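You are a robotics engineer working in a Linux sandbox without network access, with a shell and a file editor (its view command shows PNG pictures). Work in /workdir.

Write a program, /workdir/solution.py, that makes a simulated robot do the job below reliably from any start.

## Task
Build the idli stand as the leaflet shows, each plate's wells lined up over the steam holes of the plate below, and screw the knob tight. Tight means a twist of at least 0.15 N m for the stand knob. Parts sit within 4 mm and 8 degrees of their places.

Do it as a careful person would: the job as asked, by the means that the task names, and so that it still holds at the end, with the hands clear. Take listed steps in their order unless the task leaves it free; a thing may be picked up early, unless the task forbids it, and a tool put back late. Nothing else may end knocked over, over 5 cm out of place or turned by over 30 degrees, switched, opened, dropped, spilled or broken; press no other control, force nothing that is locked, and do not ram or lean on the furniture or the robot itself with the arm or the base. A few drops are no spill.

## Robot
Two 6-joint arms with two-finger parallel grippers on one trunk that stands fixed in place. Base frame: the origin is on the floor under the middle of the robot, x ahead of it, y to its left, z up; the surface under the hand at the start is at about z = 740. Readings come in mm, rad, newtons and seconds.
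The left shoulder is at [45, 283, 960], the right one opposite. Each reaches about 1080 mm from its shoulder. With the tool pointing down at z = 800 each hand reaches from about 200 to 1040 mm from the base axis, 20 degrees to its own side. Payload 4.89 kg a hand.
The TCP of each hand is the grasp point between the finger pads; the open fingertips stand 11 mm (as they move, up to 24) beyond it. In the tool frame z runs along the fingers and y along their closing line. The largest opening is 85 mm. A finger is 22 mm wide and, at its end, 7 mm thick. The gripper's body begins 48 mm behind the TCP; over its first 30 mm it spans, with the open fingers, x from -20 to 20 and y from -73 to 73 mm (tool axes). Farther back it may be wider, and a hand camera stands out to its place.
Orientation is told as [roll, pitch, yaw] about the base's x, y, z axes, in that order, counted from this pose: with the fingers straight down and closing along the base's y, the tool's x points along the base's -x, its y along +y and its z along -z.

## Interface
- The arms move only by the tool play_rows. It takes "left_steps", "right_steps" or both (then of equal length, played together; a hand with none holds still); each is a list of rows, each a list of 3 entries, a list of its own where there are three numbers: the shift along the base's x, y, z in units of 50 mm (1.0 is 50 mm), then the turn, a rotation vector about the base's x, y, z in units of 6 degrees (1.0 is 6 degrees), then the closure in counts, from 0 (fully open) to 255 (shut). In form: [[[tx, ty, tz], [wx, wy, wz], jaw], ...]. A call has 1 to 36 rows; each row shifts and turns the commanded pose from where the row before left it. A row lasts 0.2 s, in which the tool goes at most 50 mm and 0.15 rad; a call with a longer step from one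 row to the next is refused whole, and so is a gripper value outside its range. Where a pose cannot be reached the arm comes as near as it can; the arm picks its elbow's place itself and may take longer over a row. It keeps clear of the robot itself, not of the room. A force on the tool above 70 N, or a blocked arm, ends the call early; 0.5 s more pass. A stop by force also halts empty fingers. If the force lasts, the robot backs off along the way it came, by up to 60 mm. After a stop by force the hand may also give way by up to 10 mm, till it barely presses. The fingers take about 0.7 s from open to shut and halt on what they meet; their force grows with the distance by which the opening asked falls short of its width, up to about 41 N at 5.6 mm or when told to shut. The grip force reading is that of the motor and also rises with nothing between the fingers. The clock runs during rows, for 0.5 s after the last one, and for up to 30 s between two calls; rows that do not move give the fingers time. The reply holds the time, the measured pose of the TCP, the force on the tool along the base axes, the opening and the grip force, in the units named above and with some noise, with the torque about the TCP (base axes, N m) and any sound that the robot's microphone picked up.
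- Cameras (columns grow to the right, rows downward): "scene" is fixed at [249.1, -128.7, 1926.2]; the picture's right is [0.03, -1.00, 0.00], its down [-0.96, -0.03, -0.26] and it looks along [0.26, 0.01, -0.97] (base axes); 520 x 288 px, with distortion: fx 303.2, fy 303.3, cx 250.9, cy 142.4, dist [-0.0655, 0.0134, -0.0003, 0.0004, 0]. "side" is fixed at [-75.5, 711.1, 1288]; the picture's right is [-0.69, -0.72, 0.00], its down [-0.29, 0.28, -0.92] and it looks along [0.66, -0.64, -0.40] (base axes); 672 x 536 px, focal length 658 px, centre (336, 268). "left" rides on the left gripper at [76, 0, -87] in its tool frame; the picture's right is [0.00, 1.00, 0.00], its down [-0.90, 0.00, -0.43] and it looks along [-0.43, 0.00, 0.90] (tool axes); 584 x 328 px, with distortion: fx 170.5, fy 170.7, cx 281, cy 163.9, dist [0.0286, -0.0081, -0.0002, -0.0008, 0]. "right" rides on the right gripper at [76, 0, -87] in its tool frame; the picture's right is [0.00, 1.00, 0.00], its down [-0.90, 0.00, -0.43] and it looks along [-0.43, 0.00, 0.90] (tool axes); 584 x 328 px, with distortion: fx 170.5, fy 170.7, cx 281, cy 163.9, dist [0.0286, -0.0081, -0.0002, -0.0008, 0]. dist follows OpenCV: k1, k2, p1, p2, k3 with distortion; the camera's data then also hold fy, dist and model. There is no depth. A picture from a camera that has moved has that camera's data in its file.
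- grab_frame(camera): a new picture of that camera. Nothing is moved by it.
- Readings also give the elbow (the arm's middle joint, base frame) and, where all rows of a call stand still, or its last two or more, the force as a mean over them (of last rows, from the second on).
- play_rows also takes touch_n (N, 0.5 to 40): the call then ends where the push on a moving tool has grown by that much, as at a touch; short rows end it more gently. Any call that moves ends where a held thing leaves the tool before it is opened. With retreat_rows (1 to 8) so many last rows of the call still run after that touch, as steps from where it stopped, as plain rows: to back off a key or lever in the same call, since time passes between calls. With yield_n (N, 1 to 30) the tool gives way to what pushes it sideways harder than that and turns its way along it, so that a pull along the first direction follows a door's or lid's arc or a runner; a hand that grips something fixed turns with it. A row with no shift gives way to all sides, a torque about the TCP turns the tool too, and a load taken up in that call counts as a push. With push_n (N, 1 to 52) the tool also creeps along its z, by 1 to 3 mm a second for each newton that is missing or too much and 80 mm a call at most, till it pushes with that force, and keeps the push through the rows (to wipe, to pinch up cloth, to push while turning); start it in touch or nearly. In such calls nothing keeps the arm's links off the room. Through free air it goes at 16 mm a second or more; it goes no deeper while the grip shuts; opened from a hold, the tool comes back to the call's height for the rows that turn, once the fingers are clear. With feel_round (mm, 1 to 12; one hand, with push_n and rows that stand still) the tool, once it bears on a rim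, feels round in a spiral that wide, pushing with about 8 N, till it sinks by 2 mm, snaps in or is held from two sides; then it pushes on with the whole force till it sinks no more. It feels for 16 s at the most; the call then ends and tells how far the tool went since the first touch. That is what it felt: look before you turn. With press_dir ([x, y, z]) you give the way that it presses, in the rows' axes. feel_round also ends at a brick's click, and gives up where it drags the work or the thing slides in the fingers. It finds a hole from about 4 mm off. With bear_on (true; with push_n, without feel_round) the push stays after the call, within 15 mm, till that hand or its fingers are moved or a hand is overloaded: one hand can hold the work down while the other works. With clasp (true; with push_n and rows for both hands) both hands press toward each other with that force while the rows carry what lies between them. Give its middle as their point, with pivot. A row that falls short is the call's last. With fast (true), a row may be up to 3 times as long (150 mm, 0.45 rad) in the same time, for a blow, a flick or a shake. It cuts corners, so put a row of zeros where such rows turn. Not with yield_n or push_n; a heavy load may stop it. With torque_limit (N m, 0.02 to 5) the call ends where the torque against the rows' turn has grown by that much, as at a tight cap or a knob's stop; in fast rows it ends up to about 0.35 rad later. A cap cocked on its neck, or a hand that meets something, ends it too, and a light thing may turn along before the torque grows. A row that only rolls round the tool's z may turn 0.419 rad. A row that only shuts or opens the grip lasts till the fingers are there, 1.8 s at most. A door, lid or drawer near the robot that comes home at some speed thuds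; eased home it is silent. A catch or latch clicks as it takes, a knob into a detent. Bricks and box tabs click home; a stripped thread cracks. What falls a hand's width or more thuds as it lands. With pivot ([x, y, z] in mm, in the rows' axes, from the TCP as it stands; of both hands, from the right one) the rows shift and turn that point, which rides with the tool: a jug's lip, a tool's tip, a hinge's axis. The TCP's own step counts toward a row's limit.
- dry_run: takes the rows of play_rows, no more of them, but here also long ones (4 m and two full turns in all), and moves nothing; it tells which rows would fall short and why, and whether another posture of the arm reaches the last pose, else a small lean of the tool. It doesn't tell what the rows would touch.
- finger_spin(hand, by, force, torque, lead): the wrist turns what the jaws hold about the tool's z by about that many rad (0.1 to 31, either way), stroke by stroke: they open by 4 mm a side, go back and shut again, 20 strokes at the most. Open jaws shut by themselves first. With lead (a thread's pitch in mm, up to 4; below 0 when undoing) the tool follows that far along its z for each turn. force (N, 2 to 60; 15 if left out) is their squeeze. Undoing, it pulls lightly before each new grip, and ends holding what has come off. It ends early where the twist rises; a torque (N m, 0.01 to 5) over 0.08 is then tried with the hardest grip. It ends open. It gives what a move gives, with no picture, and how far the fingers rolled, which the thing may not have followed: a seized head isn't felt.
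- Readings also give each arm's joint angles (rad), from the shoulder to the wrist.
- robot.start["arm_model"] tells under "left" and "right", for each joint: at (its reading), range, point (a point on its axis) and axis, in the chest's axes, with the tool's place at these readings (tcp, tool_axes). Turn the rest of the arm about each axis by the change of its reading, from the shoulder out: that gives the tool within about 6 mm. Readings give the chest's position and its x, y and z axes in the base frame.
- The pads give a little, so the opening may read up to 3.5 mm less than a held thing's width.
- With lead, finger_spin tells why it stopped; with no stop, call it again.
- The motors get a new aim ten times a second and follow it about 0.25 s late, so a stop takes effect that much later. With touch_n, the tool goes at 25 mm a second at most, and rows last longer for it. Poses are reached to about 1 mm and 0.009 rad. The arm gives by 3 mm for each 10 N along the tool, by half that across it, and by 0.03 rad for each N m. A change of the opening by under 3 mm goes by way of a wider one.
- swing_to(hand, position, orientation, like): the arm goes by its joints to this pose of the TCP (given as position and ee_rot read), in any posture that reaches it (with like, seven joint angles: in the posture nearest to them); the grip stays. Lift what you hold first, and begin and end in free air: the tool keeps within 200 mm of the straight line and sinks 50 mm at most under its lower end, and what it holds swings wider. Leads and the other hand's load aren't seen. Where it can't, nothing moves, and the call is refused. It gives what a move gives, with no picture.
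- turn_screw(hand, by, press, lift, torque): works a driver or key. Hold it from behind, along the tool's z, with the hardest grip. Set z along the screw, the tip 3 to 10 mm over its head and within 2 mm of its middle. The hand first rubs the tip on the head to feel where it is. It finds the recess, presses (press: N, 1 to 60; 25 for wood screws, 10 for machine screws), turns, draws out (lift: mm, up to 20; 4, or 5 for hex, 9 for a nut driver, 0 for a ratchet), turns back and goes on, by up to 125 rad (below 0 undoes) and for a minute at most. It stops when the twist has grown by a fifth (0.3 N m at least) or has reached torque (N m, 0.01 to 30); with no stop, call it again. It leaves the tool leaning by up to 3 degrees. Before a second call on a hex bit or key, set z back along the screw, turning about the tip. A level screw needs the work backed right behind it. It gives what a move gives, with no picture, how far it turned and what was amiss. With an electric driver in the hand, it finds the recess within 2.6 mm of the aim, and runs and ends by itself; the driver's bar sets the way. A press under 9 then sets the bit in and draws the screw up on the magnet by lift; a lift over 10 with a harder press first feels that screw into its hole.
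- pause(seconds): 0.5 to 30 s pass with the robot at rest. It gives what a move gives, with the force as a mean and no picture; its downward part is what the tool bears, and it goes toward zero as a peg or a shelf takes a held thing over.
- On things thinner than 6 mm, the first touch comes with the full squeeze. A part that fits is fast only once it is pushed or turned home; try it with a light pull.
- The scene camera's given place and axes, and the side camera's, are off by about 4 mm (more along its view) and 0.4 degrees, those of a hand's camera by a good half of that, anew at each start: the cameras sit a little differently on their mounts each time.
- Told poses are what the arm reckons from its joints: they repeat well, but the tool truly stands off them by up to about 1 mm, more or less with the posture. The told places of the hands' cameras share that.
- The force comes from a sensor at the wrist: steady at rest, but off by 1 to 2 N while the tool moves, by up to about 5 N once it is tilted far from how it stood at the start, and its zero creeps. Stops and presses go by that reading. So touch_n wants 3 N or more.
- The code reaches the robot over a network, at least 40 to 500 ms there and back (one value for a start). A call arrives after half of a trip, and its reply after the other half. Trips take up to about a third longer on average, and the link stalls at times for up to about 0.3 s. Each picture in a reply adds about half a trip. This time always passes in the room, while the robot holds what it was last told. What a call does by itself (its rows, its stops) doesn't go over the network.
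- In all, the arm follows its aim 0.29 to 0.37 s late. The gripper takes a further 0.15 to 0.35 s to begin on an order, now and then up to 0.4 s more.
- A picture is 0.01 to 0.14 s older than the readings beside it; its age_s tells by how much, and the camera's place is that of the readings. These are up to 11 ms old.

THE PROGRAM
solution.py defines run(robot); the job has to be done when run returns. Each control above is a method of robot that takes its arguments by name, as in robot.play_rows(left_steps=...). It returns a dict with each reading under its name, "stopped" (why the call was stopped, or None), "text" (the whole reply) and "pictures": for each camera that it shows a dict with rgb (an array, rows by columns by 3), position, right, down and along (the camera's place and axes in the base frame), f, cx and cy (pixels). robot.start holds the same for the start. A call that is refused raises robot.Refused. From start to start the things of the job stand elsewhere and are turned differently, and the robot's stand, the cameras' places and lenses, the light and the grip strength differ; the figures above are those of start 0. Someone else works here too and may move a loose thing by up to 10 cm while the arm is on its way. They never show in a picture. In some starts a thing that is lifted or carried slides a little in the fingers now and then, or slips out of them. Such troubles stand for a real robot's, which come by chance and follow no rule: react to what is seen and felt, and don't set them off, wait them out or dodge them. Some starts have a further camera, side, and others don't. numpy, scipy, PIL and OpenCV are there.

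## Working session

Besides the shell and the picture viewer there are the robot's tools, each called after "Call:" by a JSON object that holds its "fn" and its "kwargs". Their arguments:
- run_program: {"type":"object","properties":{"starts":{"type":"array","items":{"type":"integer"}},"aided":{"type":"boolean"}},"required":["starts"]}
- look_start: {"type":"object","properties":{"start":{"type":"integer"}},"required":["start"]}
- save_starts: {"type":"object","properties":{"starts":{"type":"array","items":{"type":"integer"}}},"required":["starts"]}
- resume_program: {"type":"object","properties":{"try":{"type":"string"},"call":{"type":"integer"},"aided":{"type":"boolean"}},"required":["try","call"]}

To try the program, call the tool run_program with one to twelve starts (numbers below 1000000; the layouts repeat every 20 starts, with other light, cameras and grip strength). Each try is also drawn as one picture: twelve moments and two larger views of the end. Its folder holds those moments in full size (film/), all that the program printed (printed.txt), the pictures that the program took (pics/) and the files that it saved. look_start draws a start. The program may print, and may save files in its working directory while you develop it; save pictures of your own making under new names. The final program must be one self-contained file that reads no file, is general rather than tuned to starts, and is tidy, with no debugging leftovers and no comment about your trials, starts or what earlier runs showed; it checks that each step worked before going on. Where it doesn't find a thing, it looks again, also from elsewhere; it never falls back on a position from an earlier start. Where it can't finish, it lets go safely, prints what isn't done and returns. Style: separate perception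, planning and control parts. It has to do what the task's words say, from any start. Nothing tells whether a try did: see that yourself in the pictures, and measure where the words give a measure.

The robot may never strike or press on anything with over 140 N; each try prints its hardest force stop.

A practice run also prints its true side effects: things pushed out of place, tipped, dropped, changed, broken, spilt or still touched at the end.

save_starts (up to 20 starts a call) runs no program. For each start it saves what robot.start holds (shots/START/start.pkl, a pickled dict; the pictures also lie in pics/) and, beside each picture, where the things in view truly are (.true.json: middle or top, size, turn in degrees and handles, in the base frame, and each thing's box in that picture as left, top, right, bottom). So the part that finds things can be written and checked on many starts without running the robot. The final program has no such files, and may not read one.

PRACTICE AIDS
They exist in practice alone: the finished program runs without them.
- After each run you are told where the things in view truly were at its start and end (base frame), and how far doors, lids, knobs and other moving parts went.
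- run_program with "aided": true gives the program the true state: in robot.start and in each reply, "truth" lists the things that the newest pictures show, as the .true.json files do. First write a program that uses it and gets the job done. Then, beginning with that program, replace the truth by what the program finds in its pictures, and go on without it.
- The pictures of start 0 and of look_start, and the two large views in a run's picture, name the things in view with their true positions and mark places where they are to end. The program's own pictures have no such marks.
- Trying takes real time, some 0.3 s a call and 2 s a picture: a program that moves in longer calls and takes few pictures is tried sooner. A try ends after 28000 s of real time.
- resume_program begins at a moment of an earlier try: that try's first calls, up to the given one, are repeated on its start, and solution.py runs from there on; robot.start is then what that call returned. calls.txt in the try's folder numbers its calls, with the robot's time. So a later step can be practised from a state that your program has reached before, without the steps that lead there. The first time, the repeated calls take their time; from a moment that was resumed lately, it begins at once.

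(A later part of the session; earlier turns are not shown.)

View /workdir/runs/002_start1/pics/000_side.png

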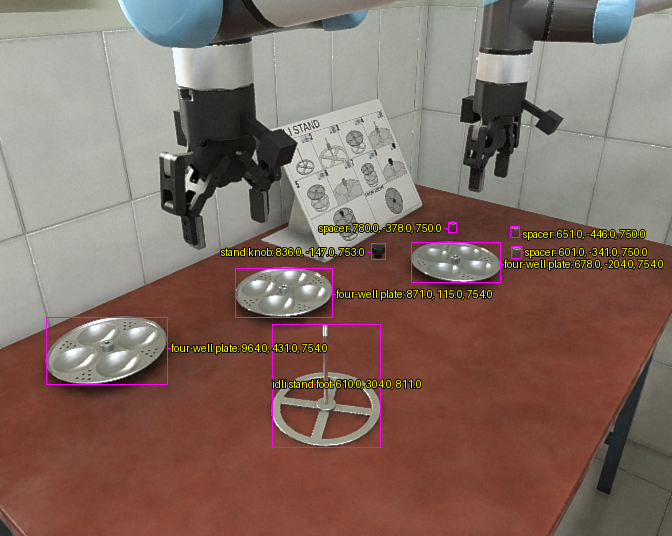

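View /workdir/runs/002_start1/pics/000_scene.png

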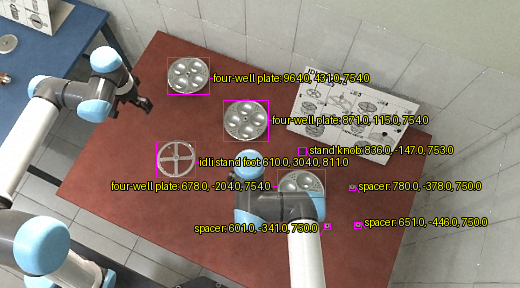

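```bash
cd /workdir; cat > tab.py <<'E'
import json,pickle,glob,numpy as np,cv2
ims=[]
for s in range(20):
    st=pickle.load(open(f'shots/{s}/start.pkl','rb'))
    th={}
    for f in glob.glob(f'shots/{s}/pics/*.true.json'):
        for t in json.load(open(f))['things']:
            th[(t['name'],tuple(t['centre']))]=t
    print('== start',s,list(st['pictures']),'L',st['left_position'],st['left_ee_rot'],'R',st['right_position'],st['right_ee_rot'],'chest',st['chest position'])
    p=st['pictures']['scene']; print('   scene',p['position'],p['along'],p['f'],p['rgb'].shape, 'hand f',st['pictures']['left']['f'],st['pictures']['right']['f'],st['pictures']['left']['rgb'].shape)
    for k in sorted(th): 
        t=th[k]; print('   ',t['name'],t['centre'],t['size'],t['yaw'],t['tilt'],t['foot_top_z'],{a:b for a,b in t.items() if a not in('name','centre','size','yaw','tilt','foot_top_z','box')})
    ims.append(cv2.resize(p['rgb'][:,:,::-1],(520,288)))
for k in range(2):
    g=np.vstack([np.hstack(ims[k*10+i*3:k*10+i*3+3]) for i in range(3)]+[np.hstack([ims[k*10+9]]*3)])
    cv2.imwrite(f'pics/scenes{k}.png',g)
E
python3 tab.py
```

```text
== start 0 ['scene', 'right', 'left', 'side'] L [507.4, 237.9, 1086.1] [0.0, 0.0, 0.0] R [616.7, -264.9, 1083.0] [0.0, -0.002, 0.002] chest [0.0, -0.1, 960.1]
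   scene [ 249.1 -128.7 1926.2] [ 0.261   0.0087 -0.9653] 303.2 (288, 520, 3) hand f 170.5 170.5 (328, 584, 3)
    four-well plate [653.0, -282.0, 754.0] [184.0, 184.0, 28.0] -76.0 0 [740.0, 768.0] {}
    four-well plate [688.0, 98.0, 754.0] [184.0, 184.0, 28.0] -128.0 0 [740.0, 768.0] {}
    four-well plate [769.0, 370.0, 754.0] [184.0, 184.0, 28.0] 170.0 0 [740.0, 768.0] {}
    idli stand foot [421.0, -176.0, 811.0] [156.0, 156.0, 142.0] -25.0 0 [740.0, 882.0] {}
    leaflet [905.0, -409.0, 873.0] [420.0, 193.0, 265.0] -89.0 0 [740.0, 1005.0] {}
    spacer [452.0, -372.0, 750.0] [18.0, 17.0, 20.0] -176.0 0 [740.0, 760.0] {}
    spacer [466.0, -582.0, 750.0] [18.0, 17.0, 20.0] 72.0 0 [740.0, 760.0] {}
    spacer [627.0, -498.0, 750.0] [18.0, 17.0, 20.0] 119.0 0 [740.0, 760.0] {}
    stand knob [819.0, -76.0, 753.0] [31.0, 31.0, 27.0] -137.0 0 [740.0, 767.0] {}
== start 1 ['scene', 'right', 'left', 'side'] L [654.0, 414.3, 1051.3] [0.0, 0.002, 0.0] R [558.8, -47.5, 1006.6] [0.0, 0.0, 0.0] chest [-0.2, -0.1, 959.9]
   scene [ 313.4 -169.5 2185. ] [ 0.3163  0.1402 -0.9382] 377.5 (288, 520, 3) hand f 170.5 170.5 (328, 584, 3)
    four-well plate [678.0, -204.0, 754.0] [184.0, 184.0, 28.0] -88.0 0 [740.0, 768.0] {}
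    four-well plate [871.0, 115.0, 754.0] [184.0, 184.0, 28.0] -63.0 0 [740.0, 768.0] {}
    four-well plate [964.0, 431.0, 754.0] [184.0, 184.0, 28.0] -104.0 0 [740.0, 768.0] {}
    idli stand foot [610.0, 304.0, 811.0] [156.0, 156.0, 142.0] -152.0 0 [740.0, 882.0] {}
    spacer [601.0, -341.0, 750.0] [18.0, 17.0, 20.0] -134.0 0 [740.0, 760.0] {}
    spacer [651.0, -446.0, 750.0] [18.0, 17.0, 20.0] -132.0 0 [740.0, 760.0] {}
    spacer [780.0, -378.0, 750.0] [18.0, 17.0, 20.0] -97.0 0 [740.0, 760.0] {}
    stand knob [836.0, -147.0, 753.0] [31.0, 31.0, 27.0] -70.0 0 [740.0, 767.0] {}
== start 2 ['scene', 'right', 'left', 'side'] L [651.1, 311.9, 996.2] [0.0, 0.0, 0.0] R [536.2, -162.0, 1021.6] [0.0, 0.0, 0.0] chest [-0.1, 0.2, 959.9]
   scene [ 392.5  244.2 1886.1] [ 0.3541 -0.2003 -0.9135] 377.5 (288, 520, 3) hand f 170.5 170.5 (328, 584, 3)
    four-well plate [624.0, -236.0, 754.0] [184.0, 184.0, 28.0] -165.0 0 [740.0, 768.0] {}
    four-well plate [794.0, 189.0, 754.0] [184.0, 184.0, 28.0] -91.0 0 [740.0, 768.0] {}
    four-well plate [839.0, 463.0, 754.0] [184.0, 184.0, 28.0] -164.0 0 [740.0, 768.0] {}
    idli stand foot [753.0, -10.0, 811.0] [156.0, 156.0, 142.0] -81.0 0 [740.0, 882.0] {}
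    spacer [604.0, -378.0, 750.0] [18.0, 17.0, 20.0] -179.0 0 [740.0, 760.0] {}
    spacer [792.0, -462.0, 750.0] [18.0, 17.0, 20.0] -145.0 0 [740.0, 760.0] {}
    spacer [842.0, -226.0, 750.0] [18.0, 17.0, 20.0] 160.0 0 [740.0, 760.0] {}
    stand knob [782.0, -378.0, 753.0] [31.0, 31.0, 27.0] 28.0 0 [740.0, 767.0] {}
== start 3 ['scene', 'right', 'left', 'side'] L [705.8, 279.8, 1022.1] [0.0, 0.0, 0.0] R [638.9, -265.2, 1075.7] [0.0, 0.0, 0.0] chest [0.1, 0.0, 960.1]
   scene [  84.  -821.9 1491.2] [ 0.5244  0.6226 -0.5809] 377.5 (288, 520, 3) hand f 170.5 170.5 (328, 584, 3)
    four-well plate [634.0, -283.0, 754.0] [184.0, 184.0, 28.0] -37.0 0 [740.0, 768.0] {}
    four-well plate [684.0, 388.0, 754.0] [184.0, 184.0, 28.0] 172.0 0 [740.0, 768.0] {}
    four-well plate [803.0, 110.0, 754.0] [184.0, 184.0, 28.0] -5.0 0 [740.0, 768.0] {}
    idli stand foot [467.0, -17.0, 811.0] [156.0, 156.0, 142.0] 173.0 0 [740.0, 882.0] {}
    leaflet [964.0, -421.0, 873.0] [420.0, 193.0, 265.0] -90.0 0 [740.0, 1005.0] {}
    spacer [467.0, -209.0, 750.0] [18.0, 17.0, 20.0] 132.0 0 [740.0, 760.0] {}
    spacer [678.0, -492.0, 750.0] [18.0, 17.0, 20.0] 9.0 0 [740.0, 760.0] {}
    spacer [794.0, -495.0, 750.0] [18.0, 17.0, 20.0] 37.0 0 [740.0, 760.0] {}
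    stand knob [823.0, -362.0, 753.0] [31.0, 31.0, 27.0] 122.0 0 [740.0, 767.0] {}
== start 4 ['scene', 'right', 'left', 'side'] L [600.2, 217.3, 1030.1] [0.0, 0.0, 0.0] R [691.4, -206.0, 1009.8] [0.0, 0.001, 0.0] chest [-0.0, 0.0, 960.0]
   scene [ 944.6  -48.2 1903.5] [-0.2297  0.0537 -0.9718] 365.0 (288, 520, 3) hand f 170.5 170.5 (328, 584, 3)
    four-well plate [685.0, -322.0, 754.0] [184.0, 184.0, 28.0] -105.0 0 [740.0, 768.0] {}
    four-well plate [709.0, 168.0, 754.0] [184.0, 184.0, 28.0] -95.0 0 [740.0, 768.0] {}
    four-well plate [817.0, 427.0, 754.0] [184.0, 184.0, 28.0] 21.0 0 [740.0, 768.0] {}
    idli stand foot [713.0, -79.0, 811.0] [156.0, 156.0, 142.0] -104.0 0 [740.0, 882.0] {}
    leaflet [999.0, -341.0, 873.0] [420.0, 193.0, 265.0] -92.0 0 [740.0, 1005.0] {}
    spacer [514.0, -405.0, 750.0] [18.0, 17.0, 20.0] 126.0 0 [740.0, 760.0] {}
    spacer [842.0, -441.0, 750.0] [18.0, 17.0, 20.0] -80.0 0 [740.0, 760.0] {}
    spacer [864.0, -366.0, 750.0] [18.0, 17.0, 20.0] 31.0 0 [740.0, 760.0] {}
    stand knob [753.0, -486.0, 753.0] [31.0, 31.0, 27.0] 173.0 0 [740.0, 767.0] {}
== start 5 ['scene', 'right', 'left', 'side'] L [694.4, 297.7, 1038.0] [0.002, 0.002, 0.002] R [678.4, -293.9, 1036.0] [0.0, 0.0, 0.0] chest [-0.2, 0.1, 960.0]
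   scene [ 355.6  -70.2 1917.9] [ 0.3001  0.0343 -0.9533] 333.6 (288, 520, 3) hand f 170.5 170.5 (328, 584, 3)
    four-well plate [571.0, 84.0, 754.0] [184.0, 184.0, 28.0] -116.0 0 [740.0, 768.0] {}
    four-well plate [681.0, -488.0, 754.0] [184.0, 184.0, 28.0] 49.0 0 [740.0, 768.0] {}
    four-well plate [859.0, 393.0, 754.0] [184.0, 184.0, 28.0] 91.0 0 [740.0, 768.0] {}
    idli stand foot [926.0, 159.0, 811.0] [156.0, 156.0, 142.0] -174.0 0 [740.0, 882.0] {}
    leaflet [1003.0, -354.0, 873.0] [420.0, 193.0, 265.0] -94.0 0 [740.0, 1005.0] {}
    spacer [494.0, -274.0, 750.0] [18.0, 17.0, 20.0] -19.0 0 [740.0, 760.0] {}
    spacer [722.0, -301.0, 750.0] [18.0, 17.0, 20.0] 131.0 0 [740.0, 760.0] {}
    spacer [850.0, -463.0, 750.0] [18.0, 17.0, 20.0] 112.0 0 [740.0, 760.0] {}
    stand knob [800.0, -25.0, 753.0] [31.0, 31.0, 27.0] 154.0 0 [740.0, 767.0] {}
== start 6 ['scene', 'right', 'left', 'side'] L [698.3, 247.3, 1019.6] [0.0, 0.0, 0.0] R [633.4, -331.7, 1070.7] [0.0, 0.0, 0.0] chest [0.1, 0.2, 960.0]
   scene [ 533.  -899.4 1506.4] [ 0.2325  0.6673 -0.7076] 285.7 (288, 520, 3) hand f 170.5 170.5 (328, 584, 3)
    four-well plate [638.0, 59.0, 754.0] [184.0, 184.0, 28.0] -68.0 0 [740.0, 768.0] {}
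    four-well plate [771.0, -397.0, 754.0] [184.0, 184.0, 28.0] -167.0 0 [740.0, 768.0] {}
    four-well plate [982.0, 75.0, 754.0] [184.0, 184.0, 28.0] -145.0 0 [740.0, 768.0] {}
    idli stand foot [725.0, -171.0, 811.0] [156.0, 156.0, 142.0] -88.0 0 [740.0, 882.0] {}
    spacer [498.0, -490.0, 750.0] [18.0, 17.0, 20.0] -171.0 0 [740.0, 760.0] {}
    spacer [591.0, -526.0, 750.0] [18.0, 17.0, 20.0] -28.0 0 [740.0, 760.0] {}
    spacer [815.0, -642.0, 750.0] [18.0, 17.0, 20.0] 82.0 0 [740.0, 760.0] {}
    stand knob [844.0, -202.0, 753.0] [31.0, 31.0, 27.0] -79.0 0 [740.0, 767.0] {}
== start 7 ['scene', 'right', 'left', 'side'] L [537.1, 160.4, 1085.9] [0.0, 0.0, 0.0] R [561.8, -307.7, 1052.8] [0.0, 0.0, 0.0] chest [0.1, 0.1, 959.9]
   scene [ 318.6  -26.9 1845.8] [ 0.2866 -0.032  -0.9575] 377.5 (288, 520, 3) hand f 170.5 170.5 (328, 584, 3)
    four-well plate [632.0, 92.0, 754.0] [184.0, 184.0, 28.0] -106.0 0 [740.0, 768.0] {}
    four-well plate [638.0, -398.0, 754.0] [184.0, 184.0, 28.0] 173.0 0 [740.0, 768.0] {}
    four-well plate [847.0, 338.0, 754.0] [184.0, 184.0, 28.0] 168.0 0 [740.0, 768.0] {}
    idli stand foot [576.0, -145.0, 811.0] [156.0, 156.0, 142.0] -158.0 0 [740.0, 882.0] {}
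    leaflet [949.0, -363.0, 873.0] [420.0, 193.0, 265.0] -95.0 0 [740.0, 1005.0] {}
    spacer [389.0, -209.0, 750.0] [18.0, 17.0, 20.0] -72.0 0 [740.0, 760.0] {}
    spacer [505.0, -512.0, 750.0] [18.0, 17.0, 20.0] 164.0 0 [740.0, 760.0] {}
    spacer [774.0, -388.0, 750.0] [18.0, 17.0, 20.0] 100.0 0 [740.0, 760.0] {}
    stand knob [797.0, -315.0, 753.0] [31.0, 31.0, 27.0] -151.0 0 [740.0, 767.0] {}
== start 8 ['scene', 'right', 'left', 'side'] L [660.8, 304.7, 1003.9] [0.0, 0.0, 0.0] R [522.9, -201.2, 1062.7] [0.002, -0.002, 0.0] chest [-0.0, -0.1, 960.0]
   scene [ 232.1 -776.7 1427.1] [ 0.4764  0.6161 -0.6272] 333.2 (288, 520, 3) hand f 170.5 170.5 (328, 584, 3)
    four-well plate [648.0, -305.0, 754.0] [184.0, 184.0, 28.0] -102.0 0 [740.0, 768.0] {}
    four-well plate [704.0, 158.0, 754.0] [184.0, 184.0, 28.0] 99.0 0 [740.0, 768.0] {}
    four-well plate [808.0, 409.0, 754.0] [184.0, 184.0, 28.0] -115.0 0 [740.0, 768.0] {}
    idli stand foot [649.0, -62.0, 811.0] [156.0, 156.0, 142.0] -82.0 0 [740.0, 882.0] {}
    spacer [345.0, -301.0, 750.0] [18.0, 17.0, 20.0] 60.0 0 [740.0, 760.0] {}
    spacer [472.0, -368.0, 750.0] [18.0, 17.0, 20.0] -93.0 0 [740.0, 760.0] {}
    spacer [814.0, -391.0, 750.0] [18.0, 17.0, 20.0] -21.0 0 [740.0, 760.0] {}
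    stand knob [814.0, -162.0, 753.0] [31.0, 31.0, 27.0] -81.0 0 [740.0, 767.0] {}
== start 9 ['scene', 'right', 'left', 'side'] L [562.4, 285.5, 1038.0] [0.0, 0.0, 0.0] R [525.7, -281.5, 1035.3] [0.0, 0.0, 0.0] chest [-0.1, 0.2, 959.9]
   scene [ -23.2 -787.7 1100. ] [ 0.6733  0.693  -0.2576] 377.5 (288, 520, 3) hand f 170.5 170.5 (328, 584, 3)
    four-well plate [566.0, 256.0, 754.0] [184.0, 184.0, 28.0] 123.0 0 [740.0, 768.0] {}
    four-well plate [663.0, -294.0, 754.0] [184.0, 184.0, 28.0] -49.0 0 [740.0, 768.0] {}
    four-well plate [881.0, 85.0, 754.0] [184.0, 184.0, 28.0] -116.0 0 [740.0, 768.0] {}
    idli stand foot [460.0, -39.0, 811.0] [156.0, 156.0, 142.0] -61.0 0 [740.0, 882.0] {}
    spacer [465.0, -326.0, 750.0] [18.0, 17.0, 20.0] 174.0 0 [740.0, 760.0] {}
    spacer [471.0, -279.0, 750.0] [18.0, 17.0, 20.0] 2.0 0 [740.0, 760.0] {}
    spacer [482.0, -412.0, 750.0] [18.0, 17.0, 20.0] 0.0 0 [740.0, 760.0] {}
    stand knob [792.0, -505.0, 753.0] [31.0, 31.0, 27.0] -108.0 0 [740.0, 767.0] {}
== start 10 ['scene', 'right', 'left', 'side'] L [652.7, 376.6, 1040.6] [0.0, 0.0, 0.0] R [558.4, -50.4, 1079.2] [0.0, 0.0, 0.0] chest [-0.1, -0.1, 959.9]
   scene [ 749.1  115.4 1915.7] [-0.13   -0.0635 -0.9895] 329.7 (288, 520, 3) hand f 170.5 170.5 (328, 584, 3)
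    four-well plate [565.0, 255.0, 754.0] [184.0, 184.0, 28.0] -80.0 0 [740.0, 768.0] {}
    four-well plate [567.0, -193.0, 754.0] [184.0, 184.0, 28.0] -77.0 0 [740.0, 768.0] {}
    four-well plate [724.0, 506.0, 754.0] [184.0, 184.0, 28.0] -142.0 0 [740.0, 768.0] {}
    idli stand foot [578.0, 42.0, 811.0] [156.0, 156.0, 142.0] -99.0 0 [740.0, 882.0] {}
    leaflet [850.0, -220.0, 873.0] [420.0, 193.0, 265.0] -89.0 0 [740.0, 1005.0] {}
    spacer [409.0, -63.0, 750.0] [18.0, 17.0, 20.0] -1.0 0 [740.0, 760.0] {}
    spacer [540.0, -405.0, 750.0] [18.0, 17.0, 20.0] -70.0 0 [740.0, 760.0] {}
    spacer [676.0, -399.0, 750.0] [18.0, 17.0, 20.0] 125.0 0 [740.0, 760.0] {}
    stand knob [746.0, 64.0, 753.0] [31.0, 31.0, 27.0] -158.0 0 [740.0, 767.0] {}
== start 11 ['scene', 'right', 'left', 'side'] L [589.1, 133.8, 1078.4] [0.0, 0.0, 0.0] R [606.9, -354.9, 1080.4] [0.0, 0.0, 0.002] chest [-0.1, -0.1, 959.9]
   scene [ 182.  -110.2 1771.7] [ 3.224e-01 -2.000e-04 -9.466e-01] 315.3 (288, 520, 3) hand f 170.5 170.5 (328, 584, 3)
    four-well plate [427.0, 157.0, 754.0] [184.0, 184.0, 28.0] 95.0 0 [740.0, 768.0] {}
    four-well plate [466.0, -330.0, 754.0] [184.0, 184.0, 28.0] 8.0 0 [740.0, 768.0] {}
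    four-well plate [759.0, -3.0, 754.0] [184.0, 184.0, 28.0] -13.0 0 [740.0, 768.0] {}
    idli stand foot [498.0, -68.0, 811.0] [156.0, 156.0, 142.0] -85.0 0 [740.0, 882.0] {}
    leaflet [830.0, -363.0, 873.0] [420.0, 193.0, 265.0] -90.0 0 [740.0, 1005.0] {}
    spacer [282.0, -443.0, 750.0] [18.0, 17.0, 20.0] -179.0 0 [740.0, 760.0] {}
    spacer [491.0, -460.0, 750.0] [18.0, 17.0, 20.0] 156.0 0 [740.0, 760.0] {}
    spacer [630.0, -437.0, 750.0] [18.0, 17.0, 20.0] 81.0 0 [740.0, 760.0] {}
    stand knob [699.0, -508.0, 753.0] [31.0, 31.0, 27.0] -8.0 0 [740.0, 767.0] {}
== start 12 ['scene', 'right', 'left', 'side'] L [505.9, 325.2, 1002.8] [0.0, 0.0, 0.0] R [544.3, -133.3, 1017.8] [0.0, 0.0, 0.0] chest [0.1, 0.0, 960.0]
   scene [ -41.9 -696.5 1299.6] [ 0.6575  0.5753 -0.4865] 365.3 (288, 520, 3) hand f 170.5 170.5 (328, 584, 3)
    four-well plate [558.0, -234.0, 754.0] [184.0, 184.0, 28.0] 176.0 0 [740.0, 768.0] {}
    four-well plate [632.0, 459.0, 754.0] [184.0, 184.0, 28.0] 133.0 0 [740.0, 768.0] {}
    four-well plate [808.0, 69.0, 754.0] [184.0, 184.0, 28.0] 148.0 0 [740.0, 768.0] {}
    idli stand foot [548.0, 13.0, 811.0] [156.0, 156.0, 142.0] -75.0 0 [740.0, 882.0] {}
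    spacer [338.0, -117.0, 750.0] [18.0, 17.0, 20.0] 97.0 0 [740.0, 760.0] {}
    spacer [693.0, -107.0, 750.0] [18.0, 17.0, 20.0] 63.0 0 [740.0, 760.0] {}
    spacer [724.0, -523.0, 750.0] [18.0, 17.0, 20.0] -104.0 0 [740.0, 760.0] {}
    stand knob [367.0, -328.0, 753.0] [31.0, 31.0, 27.0] 34.0 0 [740.0, 767.0] {}
== start 13 ['scene', 'right', 'left', 'side'] L [559.5, 296.9, 1055.8] [0.0, 0.0, 0.0] R [704.3, -294.4, 999.6] [0.0, 0.0, 0.0] chest [-0.2, -0.1, 960.0]
   scene [ -84.4 -728.2 1202. ] [ 0.7772  0.5191 -0.3558] 377.5 (288, 520, 3) hand f 170.5 170.5 (328, 584, 3)
    four-well plate [561.0, -327.0, 754.0] [184.0, 184.0, 28.0] -96.0 0 [740.0, 768.0] {}
    four-well plate [677.0, 162.0, 754.0] [184.0, 184.0, 28.0] -101.0 0 [740.0, 768.0] {}
    four-well plate [871.0, 397.0, 754.0] [184.0, 184.0, 28.0] 78.0 0 [740.0, 768.0] {}
    idli stand foot [576.0, -55.0, 811.0] [156.0, 156.0, 142.0] -180.0 0 [740.0, 882.0] {}
    leaflet [887.0, -452.0, 873.0] [420.0, 193.0, 265.0] -90.0 0 [740.0, 1005.0] {}
    spacer [592.0, -563.0, 750.0] [18.0, 17.0, 20.0] -26.0 0 [740.0, 760.0] {}
    spacer [705.0, -228.0, 750.0] [18.0, 17.0, 20.0] 160.0 0 [740.0, 760.0] {}
    spacer [756.0, -280.0, 750.0] [18.0, 17.0, 20.0] 5.0 0 [740.0, 760.0] {}
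    stand knob [699.0, -486.0, 753.0] [31.0, 31.0, 27.0] -49.0 0 [740.0, 767.0] {}
== start 14 ['scene', 'right', 'left', 'side'] L [515.2, 339.5, 1021.5] [0.0, -0.002, 0.0] R [529.8, -182.9, 1060.1] [0.0, 0.0, 0.001] chest [0.1, -0.0, 960.0]
   scene [ 425.7 -710.7 1585.8] [ 0.3173  0.6287 -0.71  ] 284.8 (288, 520, 3) hand f 170.5 170.5 (328, 584, 3)
    four-well plate [624.0, -259.0, 754.0] [184.0, 184.0, 28.0] -39.0 0 [740.0, 768.0] {}
    four-well plate [730.0, 207.0, 754.0] [184.0, 184.0, 28.0] -85.0 0 [740.0, 768.0] {}
    four-well plate [834.0, 475.0, 754.0] [184.0, 184.0, 28.0] -121.0 0 [740.0, 768.0] {}
    idli stand foot [530.0, -3.0, 811.0] [156.0, 156.0, 142.0] 7.0 0 [740.0, 882.0] {}
    spacer [693.0, -433.0, 750.0] [18.0, 17.0, 20.0] 32.0 0 [740.0, 760.0] {}
    spacer [784.0, -461.0, 750.0] [18.0, 17.0, 20.0] -155.0 0 [740.0, 760.0] {}
    spacer [797.0, -316.0, 750.0] [18.0, 17.0, 20.0] 93.0 0 [740.0, 760.0] {}
    stand knob [803.0, -267.0, 753.0] [31.0, 31.0, 27.0] -120.0 0 [740.0, 767.0] {}
== start 15 ['scene', 'right', 'left', 'side'] L [538.6, 155.0, 1021.4] [0.0, -0.002, -0.002] R [676.8, -321.0, 1024.6] [0.0, 0.0, 0.0] chest [0.0, -0.0, 960.2]
   scene [ 361.3  -29.4 1909.1] [ 0.1556 -0.0252 -0.9875] 351.6 (288, 520, 3) hand f 170.5 170.5 (328, 584, 3)
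    four-well plate [437.0, -555.0, 754.0] [184.0, 184.0, 28.0] -126.0 0 [740.0, 768.0] {}
    four-well plate [494.0, 127.0, 754.0] [184.0, 184.0, 28.0] 78.0 0 [740.0, 768.0] {}
    four-well plate [794.0, 249.0, 754.0] [184.0, 184.0, 28.0] 11.0 0 [740.0, 768.0] {}
    idli stand foot [642.0, -125.0, 811.0] [156.0, 156.0, 142.0] -52.0 0 [740.0, 882.0] {}
    leaflet [901.0, -329.0, 873.0] [420.0, 193.0, 265.0] -86.0 0 [740.0, 1005.0] {}
    spacer [500.0, -248.0, 750.0] [18.0, 17.0, 20.0] -128.0 0 [740.0, 760.0] {}
    spacer [649.0, -577.0, 750.0] [18.0, 17.0, 20.0] -100.0 0 [740.0, 760.0] {}
    spacer [686.0, -343.0, 750.0] [18.0, 17.0, 20.0] 172.0 0 [740.0, 760.0] {}
    stand knob [751.0, -361.0, 753.0] [31.0, 31.0, 27.0] -179.0 0 [740.0, 767.0] {}
== start 16 ['scene', 'right', 'left', 'side'] L [566.3, 184.4, 1081.6] [0.0, 0.002, 0.002] R [675.5, -359.3, 1060.2] [-0.002, 0.0, 0.002] chest [-0.2, -0.2, 960.2]
   scene [1028.4 -611.5 1612.8] [-0.3117  0.5026 -0.8064] 251.2 (288, 520, 3) hand f 170.5 170.5 (328, 584, 3)
    four-well plate [519.0, -361.0, 754.0] [184.0, 184.0, 28.0] 146.0 0 [740.0, 768.0] {}
    four-well plate [522.0, 225.0, 754.0] [184.0, 184.0, 28.0] 99.0 0 [740.0, 768.0] {}
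    four-well plate [939.0, 243.0, 754.0] [184.0, 184.0, 28.0] -174.0 0 [740.0, 768.0] {}
    idli stand foot [701.0, -67.0, 811.0] [156.0, 156.0, 142.0] -8.0 0 [740.0, 882.0] {}
    leaflet [1008.0, -336.0, 873.0] [420.0, 193.0, 265.0] -91.0 0 [740.0, 1005.0] {}
    spacer [694.0, -383.0, 750.0] [18.0, 17.0, 20.0] -137.0 0 [740.0, 760.0] {}
    spacer [764.0, -452.0, 750.0] [18.0, 17.0, 20.0] -122.0 0 [740.0, 760.0] {}
    spacer [874.0, -162.0, 750.0] [18.0, 17.0, 20.0] -69.0 0 [740.0, 760.0] {}
    stand knob [763.0, -233.0, 753.0] [31.0, 31.0, 27.0] -158.0 0 [740.0, 767.0] {}
== start 17 ['scene', 'right', 'left', 'side'] L [544.9, 131.1, 1086.2] [0.0, 0.0, 0.0] R [489.0, -389.0, 1079.1] [-0.002, -0.002, 0.002] chest [0.1, -0.0, 960.1]
   scene [ 912.7  -90.2 1825.7] [-0.3336 -0.1426 -0.9319] 299.9 (288, 520, 3) hand f 170.5 170.5 (328, 584, 3)
    four-well plate [465.0, 148.0, 754.0] [184.0, 184.0, 28.0] -144.0 0 [740.0, 768.0] {}
    four-well plate [489.0, -406.0, 754.0] [184.0, 184.0, 28.0] -22.0 0 [740.0, 768.0] {}
    four-well plate [781.0, 34.0, 754.0] [184.0, 184.0, 28.0] 13.0 0 [740.0, 768.0] {}
    idli stand foot [515.0, -146.0, 811.0] [156.0, 156.0, 142.0] -108.0 0 [740.0, 882.0] {}
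    spacer [525.0, -604.0, 750.0] [18.0, 17.0, 20.0] 60.0 0 [740.0, 760.0] {}
    spacer [640.0, -468.0, 750.0] [18.0, 17.0, 20.0] -73.0 0 [740.0, 760.0] {}
    spacer [723.0, -264.0, 750.0] [18.0, 17.0, 20.0] -134.0 0 [740.0, 760.0] {}
    stand knob [726.0, -166.0, 753.0] [31.0, 31.0, 27.0] -13.0 0 [740.0, 767.0] {}
== start 18 ['scene', 'right', 'left', 'side'] L [666.1, 313.5, 1071.2] [0.0, 0.0, 0.0] R [654.3, -177.5, 1056.9] [-0.002, 0.0, 0.002] chest [0.0, 0.1, 960.0]
   scene [ 807.9  301.4 1870.7] [-0.1535 -0.2847 -0.9462] 260.8 (288, 520, 3) hand f 170.5 170.5 (328, 584, 3)
    four-well plate [516.0, -250.0, 754.0] [184.0, 184.0, 28.0] -95.0 0 [740.0, 768.0] {}
    four-well plate [735.0, 385.0, 754.0] [184.0, 184.0, 28.0] 27.0 0 [740.0, 768.0] {}
    four-well plate [755.0, 76.0, 754.0] [184.0, 184.0, 28.0] 168.0 0 [740.0, 768.0] {}
    idli stand foot [489.0, 60.0, 811.0] [156.0, 156.0, 142.0] 126.0 0 [740.0, 882.0] {}
    leaflet [962.0, -278.0, 873.0] [420.0, 193.0, 265.0] -91.0 0 [740.0, 1005.0] {}
    spacer [754.0, -434.0, 750.0] [18.0, 17.0, 20.0] 156.0 0 [740.0, 760.0] {}
    spacer [757.0, -153.0, 750.0] [18.0, 17.0, 20.0] 63.0 0 [740.0, 760.0] {}
    spacer [810.0, -266.0, 750.0] [18.0, 17.0, 20.0] -82.0 0 [740.0, 760.0] {}
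    stand knob [681.0, -220.0, 753.0] [31.0, 31.0, 27.0] -127.0 0 [740.0, 767.0] {}
== start 19 ['scene', 'right', 'left', 'side'] L [633.6, 456.1, 1022.7] [0.0, -0.002, 0.0] R [592.5, -192.8, 1085.3] [0.0, 0.0, 0.0] chest [0.2, 0.1, 960.0]
   scene [ 852.8   46.5 1880.5] [-0.225   0.0679 -0.972 ] 377.5 (288, 520, 3) hand f 170.5 170.5 (328, 584, 3)
    four-well plate [585.0, -164.0, 754.0] [184.0, 184.0, 28.0] -92.0 0 [740.0, 768.0] {}
    four-well plate [770.0, 484.0, 754.0] [184.0, 184.0, 28.0] -4.0 0 [740.0, 768.0] {}
    four-well plate [774.0, 246.0, 754.0] [184.0, 184.0, 28.0] 67.0 0 [740.0, 768.0] {}
    idli stand foot [627.0, 28.0, 811.0] [156.0, 156.0, 142.0] -89.0 0 [740.0, 882.0] {}
    leaflet [896.0, -134.0, 873.0] [420.0, 193.0, 265.0] -95.0 0 [740.0, 1005.0] {}
    spacer [406.0, -195.0, 750.0] [18.0, 17.0, 20.0] 143.0 0 [740.0, 760.0] {}
    spacer [637.0, -407.0, 750.0] [18.0, 17.0, 20.0] 6.0 0 [740.0, 760.0] {}
    spacer [699.0, -410.0, 750.0] [18.0, 17.0, 20.0] 159.0 0 [740.0, 760.0] {}
    stand knob [715.0, -103.0, 753.0] [31.0, 31.0, 27.0] -8.0 0 [740.0, 767.0] {}
```

View /workdir/pics/scenes0.png

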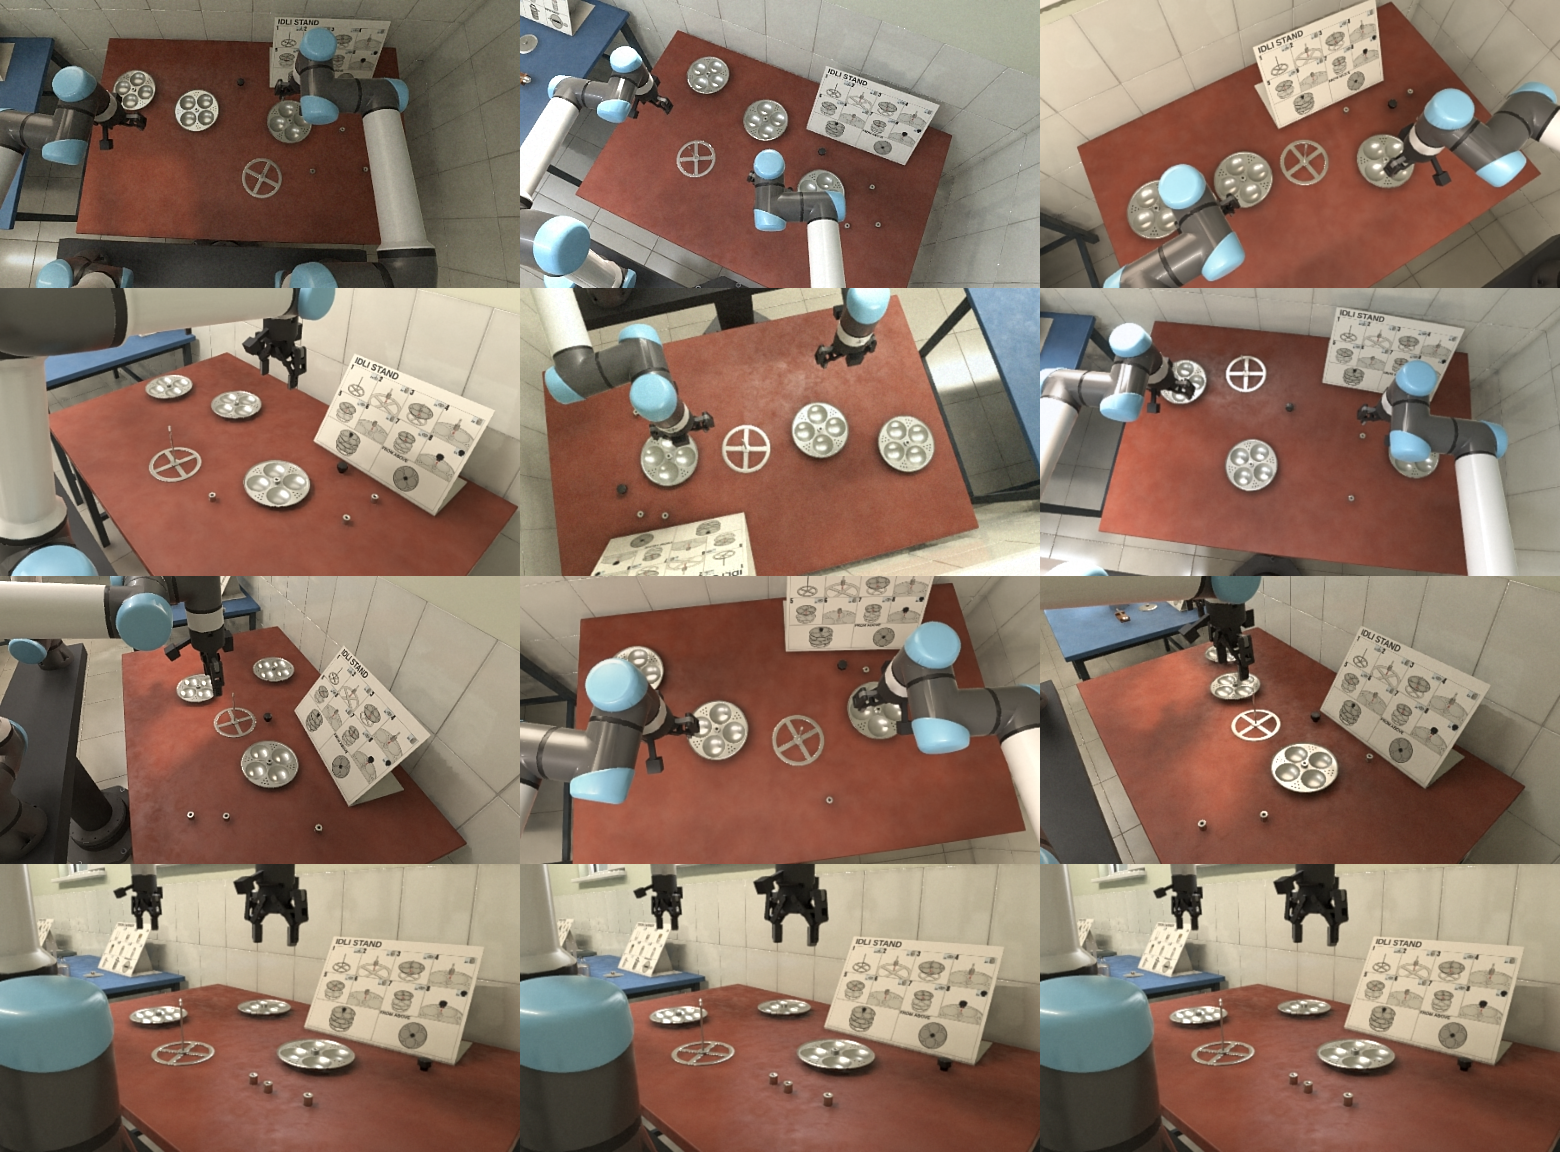

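View /workdir/pics/scenes1.png

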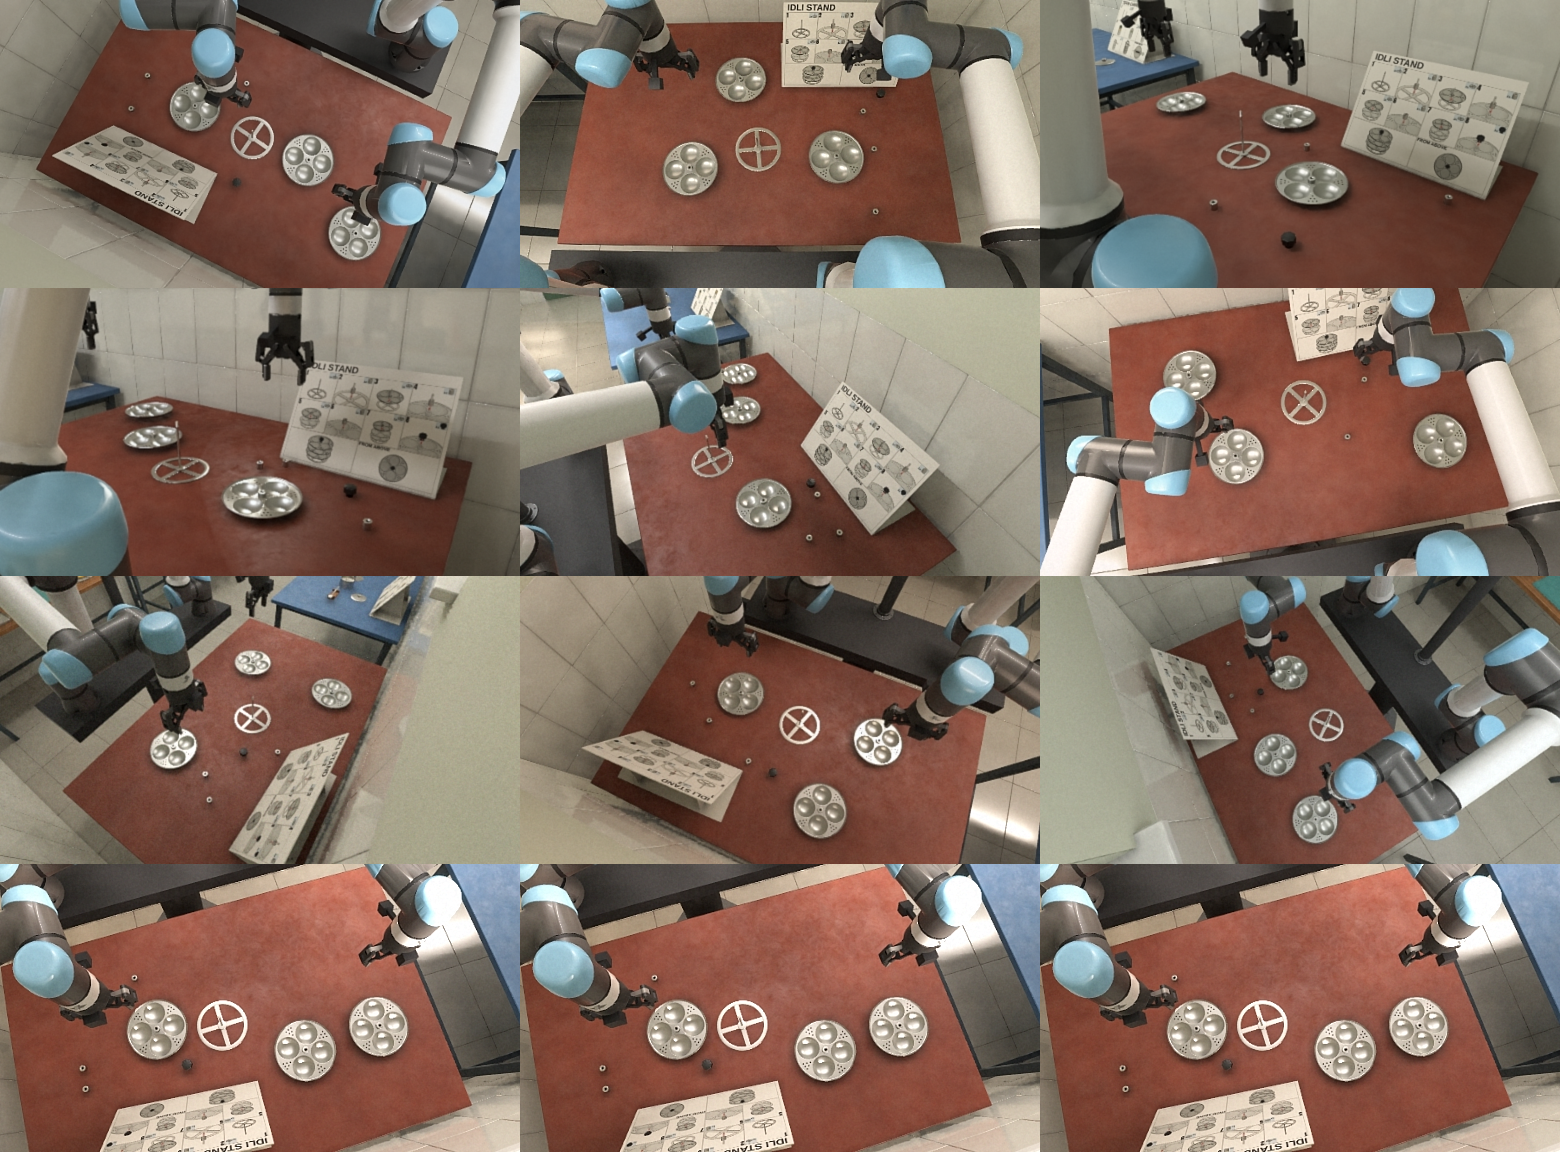

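```bash
cd /workdir; cat > base.py <<'E'
import numpy as np, cv2, pickle, json
from scipy.spatial.transform import Rotation as Rot
R0=np.diag([-1.,1.,-1.])
class Arm:
    def __init__(s,robot,side):
        s.r=robot; s.side=side; s.jaw=0; s.take(robot.start)
    def take(s,rep):
        s.rep=rep
        s.p=np.array(rep[s.side+'_position'],float); s.R=Rot.from_euler('xyz',rep[s.side+'_ee_rot'])
        return rep
    def rows(s,p,R,step=40,astep=0.14,jaw=None):
        if jaw is not None: s.jaw=jaw
        d=np.array(p,float)-s.p; w=(R*s.R.inv()).as_rotvec()
        n=max(1,int(np.ceil(max(np.linalg.norm(d)/step,np.linalg.norm(w)/astep))))
        return [[list(map(float,d/n/50)),list(map(float,np.degrees(w)/n/6)),int(s.jaw)] for _ in range(n)]
    def play(s,rows,**k):
        for i in range(0,len(rows),36):
            rep=s.take(s.r.play_rows(**{s.side+'_steps':rows[i:i+36]},**k))
            if rep['stopped']: print('STOPPED',rep['stopped']); break
        return rep
    def go(s,p,R,step=40,jaw=None,**k):
        return s.play(s.rows(p,R,step=step,jaw=jaw),**k)
    def still(s,n=2,jaw=None,**k):
        if jaw is not None: s.jaw=jaw
        return s.play([[[0,0,0],[0,0,0],int(s.jaw)]]*n,**k)
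    def show(s,tag=''):
        r=s.rep; d=s.side
        print(tag,'t',r['clock'],'p',r[d+'_position'],'rot',r[d+'_ee_rot'],'F',r[d+'_force'],'M',r[d+'_moment'],'open',r[d+'_opening'],'gf',r[d+'_grip_force'],'stop',r['stopped'],list(r.get('pictures',{})))
def E(r=0,p=0,y=0): return Rot.from_euler('xyz',[r,p,y],degrees=True)
def tcp_for_cam(c,R): return np.array(c)-R.apply(R0@np.array([76,0,-87.]))
E
cat base.py > solution.py; cat >> solution.py <<'E'
def run(robot):
    a=Arm(robot,'right')
    def snap(tag):
        a.still(2); rep=robot.grab_frame(camera='right'); a.show(tag); return rep
    rep=a.go([600,-409,1050],E(0,-37,0)); print(rep['text']); print(rep.keys())
    n=np.array([-np.cos(np.radians(27)),0,np.sin(np.radians(27))]); up=np.array([np.sin(np.radians(27)),0,np.cos(np.radians(27))])
    c=np.array([876,-409,873.])
    R=E(0,-37,0)
    a.go(tcp_for_cam(c+n*260-up*60,R),R); rep=snap('leaf'); print(rep['text'], rep.keys())
    for u in (10,-70):
        for y in (-110,0,110):
            a.go(tcp_for_cam(c+n*165+up*u+[0,y,0],R),R); snap('leafclose')
    a.go([600,-300,950],E())
    a.go([653,-282,860],E()); snap('plate')
    a.go([653,-282,800],E()); snap('plate')
    a.go([690,-282,800],E()); snap('plate')
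    a.go([640,-282,800],E(0,-35,0)); snap('plate side')
    a.go([627,-498,830],E()); snap('spacer')
    a.go([627,-498,785],E()); snap('spacer')
    a.go([627,-400,930],E())
    a.go([421,-176,930],E()); snap('foot')
    a.go([421,-176,900],E()); snap('foot')
    a.go([421,-176,930],E())
    a.go([700,-76,930],E())
    a.go([819,-76,790],E()); snap('knob')
    a.go([700,-76,930],E())
E
```

```text
(no output)
```

Call:
{"fn": "run_program", "kwargs": {"starts": [0], "aided": true}}

```text
start 0: the program ran to its end; ended at 69 s after 54 calls; force stops 0; side effects: none; picture: runs/003_start0/film.png
truly, at the start (base frame, mm): idli stand foot middle [421.0, -176.0, 811.0], turned -25.0 degrees; spacer middle [466.0, -582.0, 750.0], turned 72.0 degrees; four-well plate middle [688.0, 98.0, 754.0], turned -128.0 degrees; spacer middle [627.0, -498.0, 750.0], turned 119.0 degrees; four-well plate middle [653.0, -282.0, 754.0], turned -76.0 degrees; spacer middle [452.0, -372.0, 750.0], turned -176.0 degrees; four-well plate middle [769.0, 370.0, 754.0], turned 170.0 degrees; stand knob middle [819.0, -76.0, 753.0], turned -137.0 degrees; leaflet middle [905.0, -409.0, 873.0], turned -89.0 degrees
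truly, at the end (base frame, mm): idli stand foot middle [421.0, -176.0, 811.0], turned -25.0 degrees; spacer middle [466.0, -582.0, 750.0], turned 72.0 degrees; four-well plate middle [688.0, 98.0, 754.0], turned -128.0 degrees; spacer middle [627.0, -498.0, 750.0], turned 119.0 degrees; four-well plate middle [653.0, -282.0, 754.0], turned -76.0 degrees; spacer middle [452.0, -372.0, 750.0], turned -176.0 degrees; four-well plate middle [769.0, 370.0, 754.0], turned 170.0 degrees; stand knob middle [819.0, -76.0, 753.0], turned -137.0 degrees; leaflet middle [905.0, -409.0, 873.0], turned -89.0 degrees
bow', 'right_position', 'right_ee_rot', 'right_force', 'right_moment', 'right_opening', 'right_grip_force', 'right_joint angles', 'right_elbow', "right joints allow a turn about the tool's z of", 'chest position', 'chest axes', 'truth', 'pictures'])
leaf t 5.1 p [730.2, -409.5, 913.6] rot [0.002, -0.648, -0.001] F [-0.2, -0.3, 0.5] M [0.02, 0.01, 0.05] open 85.3 gf 0.0 stop None []
taken dict_keys(['stopped', 'text', 'taken', 'truth', 'pictures'])
leafclose t 8.9 p [846.7, -518.6, 932.7] rot [-0.009, -0.644, 0.005] F [0.1, 0.4, 0.6] M [-0.03, 0.05, -0.01] open 85.3 gf 0.0 stop None []
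leafclose t 12.3 p [847.1, -409.4, 933.6] rot [0.005, -0.644, -0.002] F [0.1, -0.2, 0.6] M [0.03, 0.05, 0.06] open 85.3 gf 0.0 stop None []
leafclose t 15.7 p [846.1, -298.9, 932.7] rot [-0.003, -0.644, -0.005] F [0.6, 0.2, 0.3] M [-0.03, 0.08, 0.03] open 85.3 gf 0.0 stop None []
leafclose t 19.6 p [810.3, -519.2, 862.1] rot [0.003, -0.642, -0.002] F [-0.3, 0.2, 0.5] M [-0.02, 0.02, 0.01] open 85.3 gf 0.0 stop None []
leafclose t 23.0 p [810.1, -409.2, 861.2] rot [-0.005, -0.651, 0.004] F [0.1, -0.3, 0.4] M [0.05, 0.03, 0.04] open 85.3 gf 0.0 stop None []
leafclose t 26.4 p [810.4, -298.8, 862.1] rot [0.007, -0.64, -0.004] F [0.0, -0.7, 0.4] M [0.08, 0.02, 0.09] open 85.3 gf 0.1 stop None []
plate t 31.9 p [653.3, -282.1, 859.2] rot [0.003, 0.004, 0.002] F [-0.6, -0.1, 0.7] M [-0.01, -0.08, 0.01] open 85.3 gf 0.0 stop None []
plate t 35.1 p [652.8, -282.0, 800.6] rot [0.003, 0.004, 0.002] F [-0.3, -0.1, 1.1] M [0.02, -0.03, 0.0] open 85.3 gf 0.1 stop None []
plate t 38.2 p [690.5, -282.0, 799.4] rot [-0.005, -0.004, 0.002] F [0.0, 0.2, 0.7] M [-0.03, 0.01, 0.02] open 85.3 gf 0.0 stop None []
plate side t 42.0 p [640.0, -281.6, 800.0] rot [0.005, -0.611, -0.002] F [0.1, 0.2, 0.7] M [-0.02, 0.08, 0.01] open 85.3 gf 0.1 stop None []
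spacer t 46.2 p [626.4, -498.3, 830.2] rot [-0.003, 0.005, 0.002] F [0.0, 0.2, 0.7] M [-0.03, 0.01, 0.01] open 85.3 gf 0.0 stop None []
spacer t 49.3 p [626.9, -498.3, 784.7] rot [-0.003, -0.003, 0.002] F [0.1, -0.4, 0.5] M [0.05, 0.03, 0.0] open 85.3 gf 0.1 stop None []
foot t 55.9 p [420.8, -176.6, 929.9] rot [0.0, -0.004, 0.0] F [0.1, -0.6, 0.6] M [0.08, 0.03, 0.03] open 85.3 gf 0.0 stop None []
foot t 58.8 p [420.8, -175.3, 899.6] rot [0.0, 0.005, 0.0] F [0.0, 0.0, 1.2] M [0.0, 0.01, 0.01] open 85.3 gf 0.1 stop None []
knob t 66.3 p [818.5, -76.1, 790.9] rot [0.002, 0.0, 0.0] F [-0.3, -0.2, 1.0] M [0.03, -0.02, 0.0] open 85.3 gf 0.0 stop None []
```

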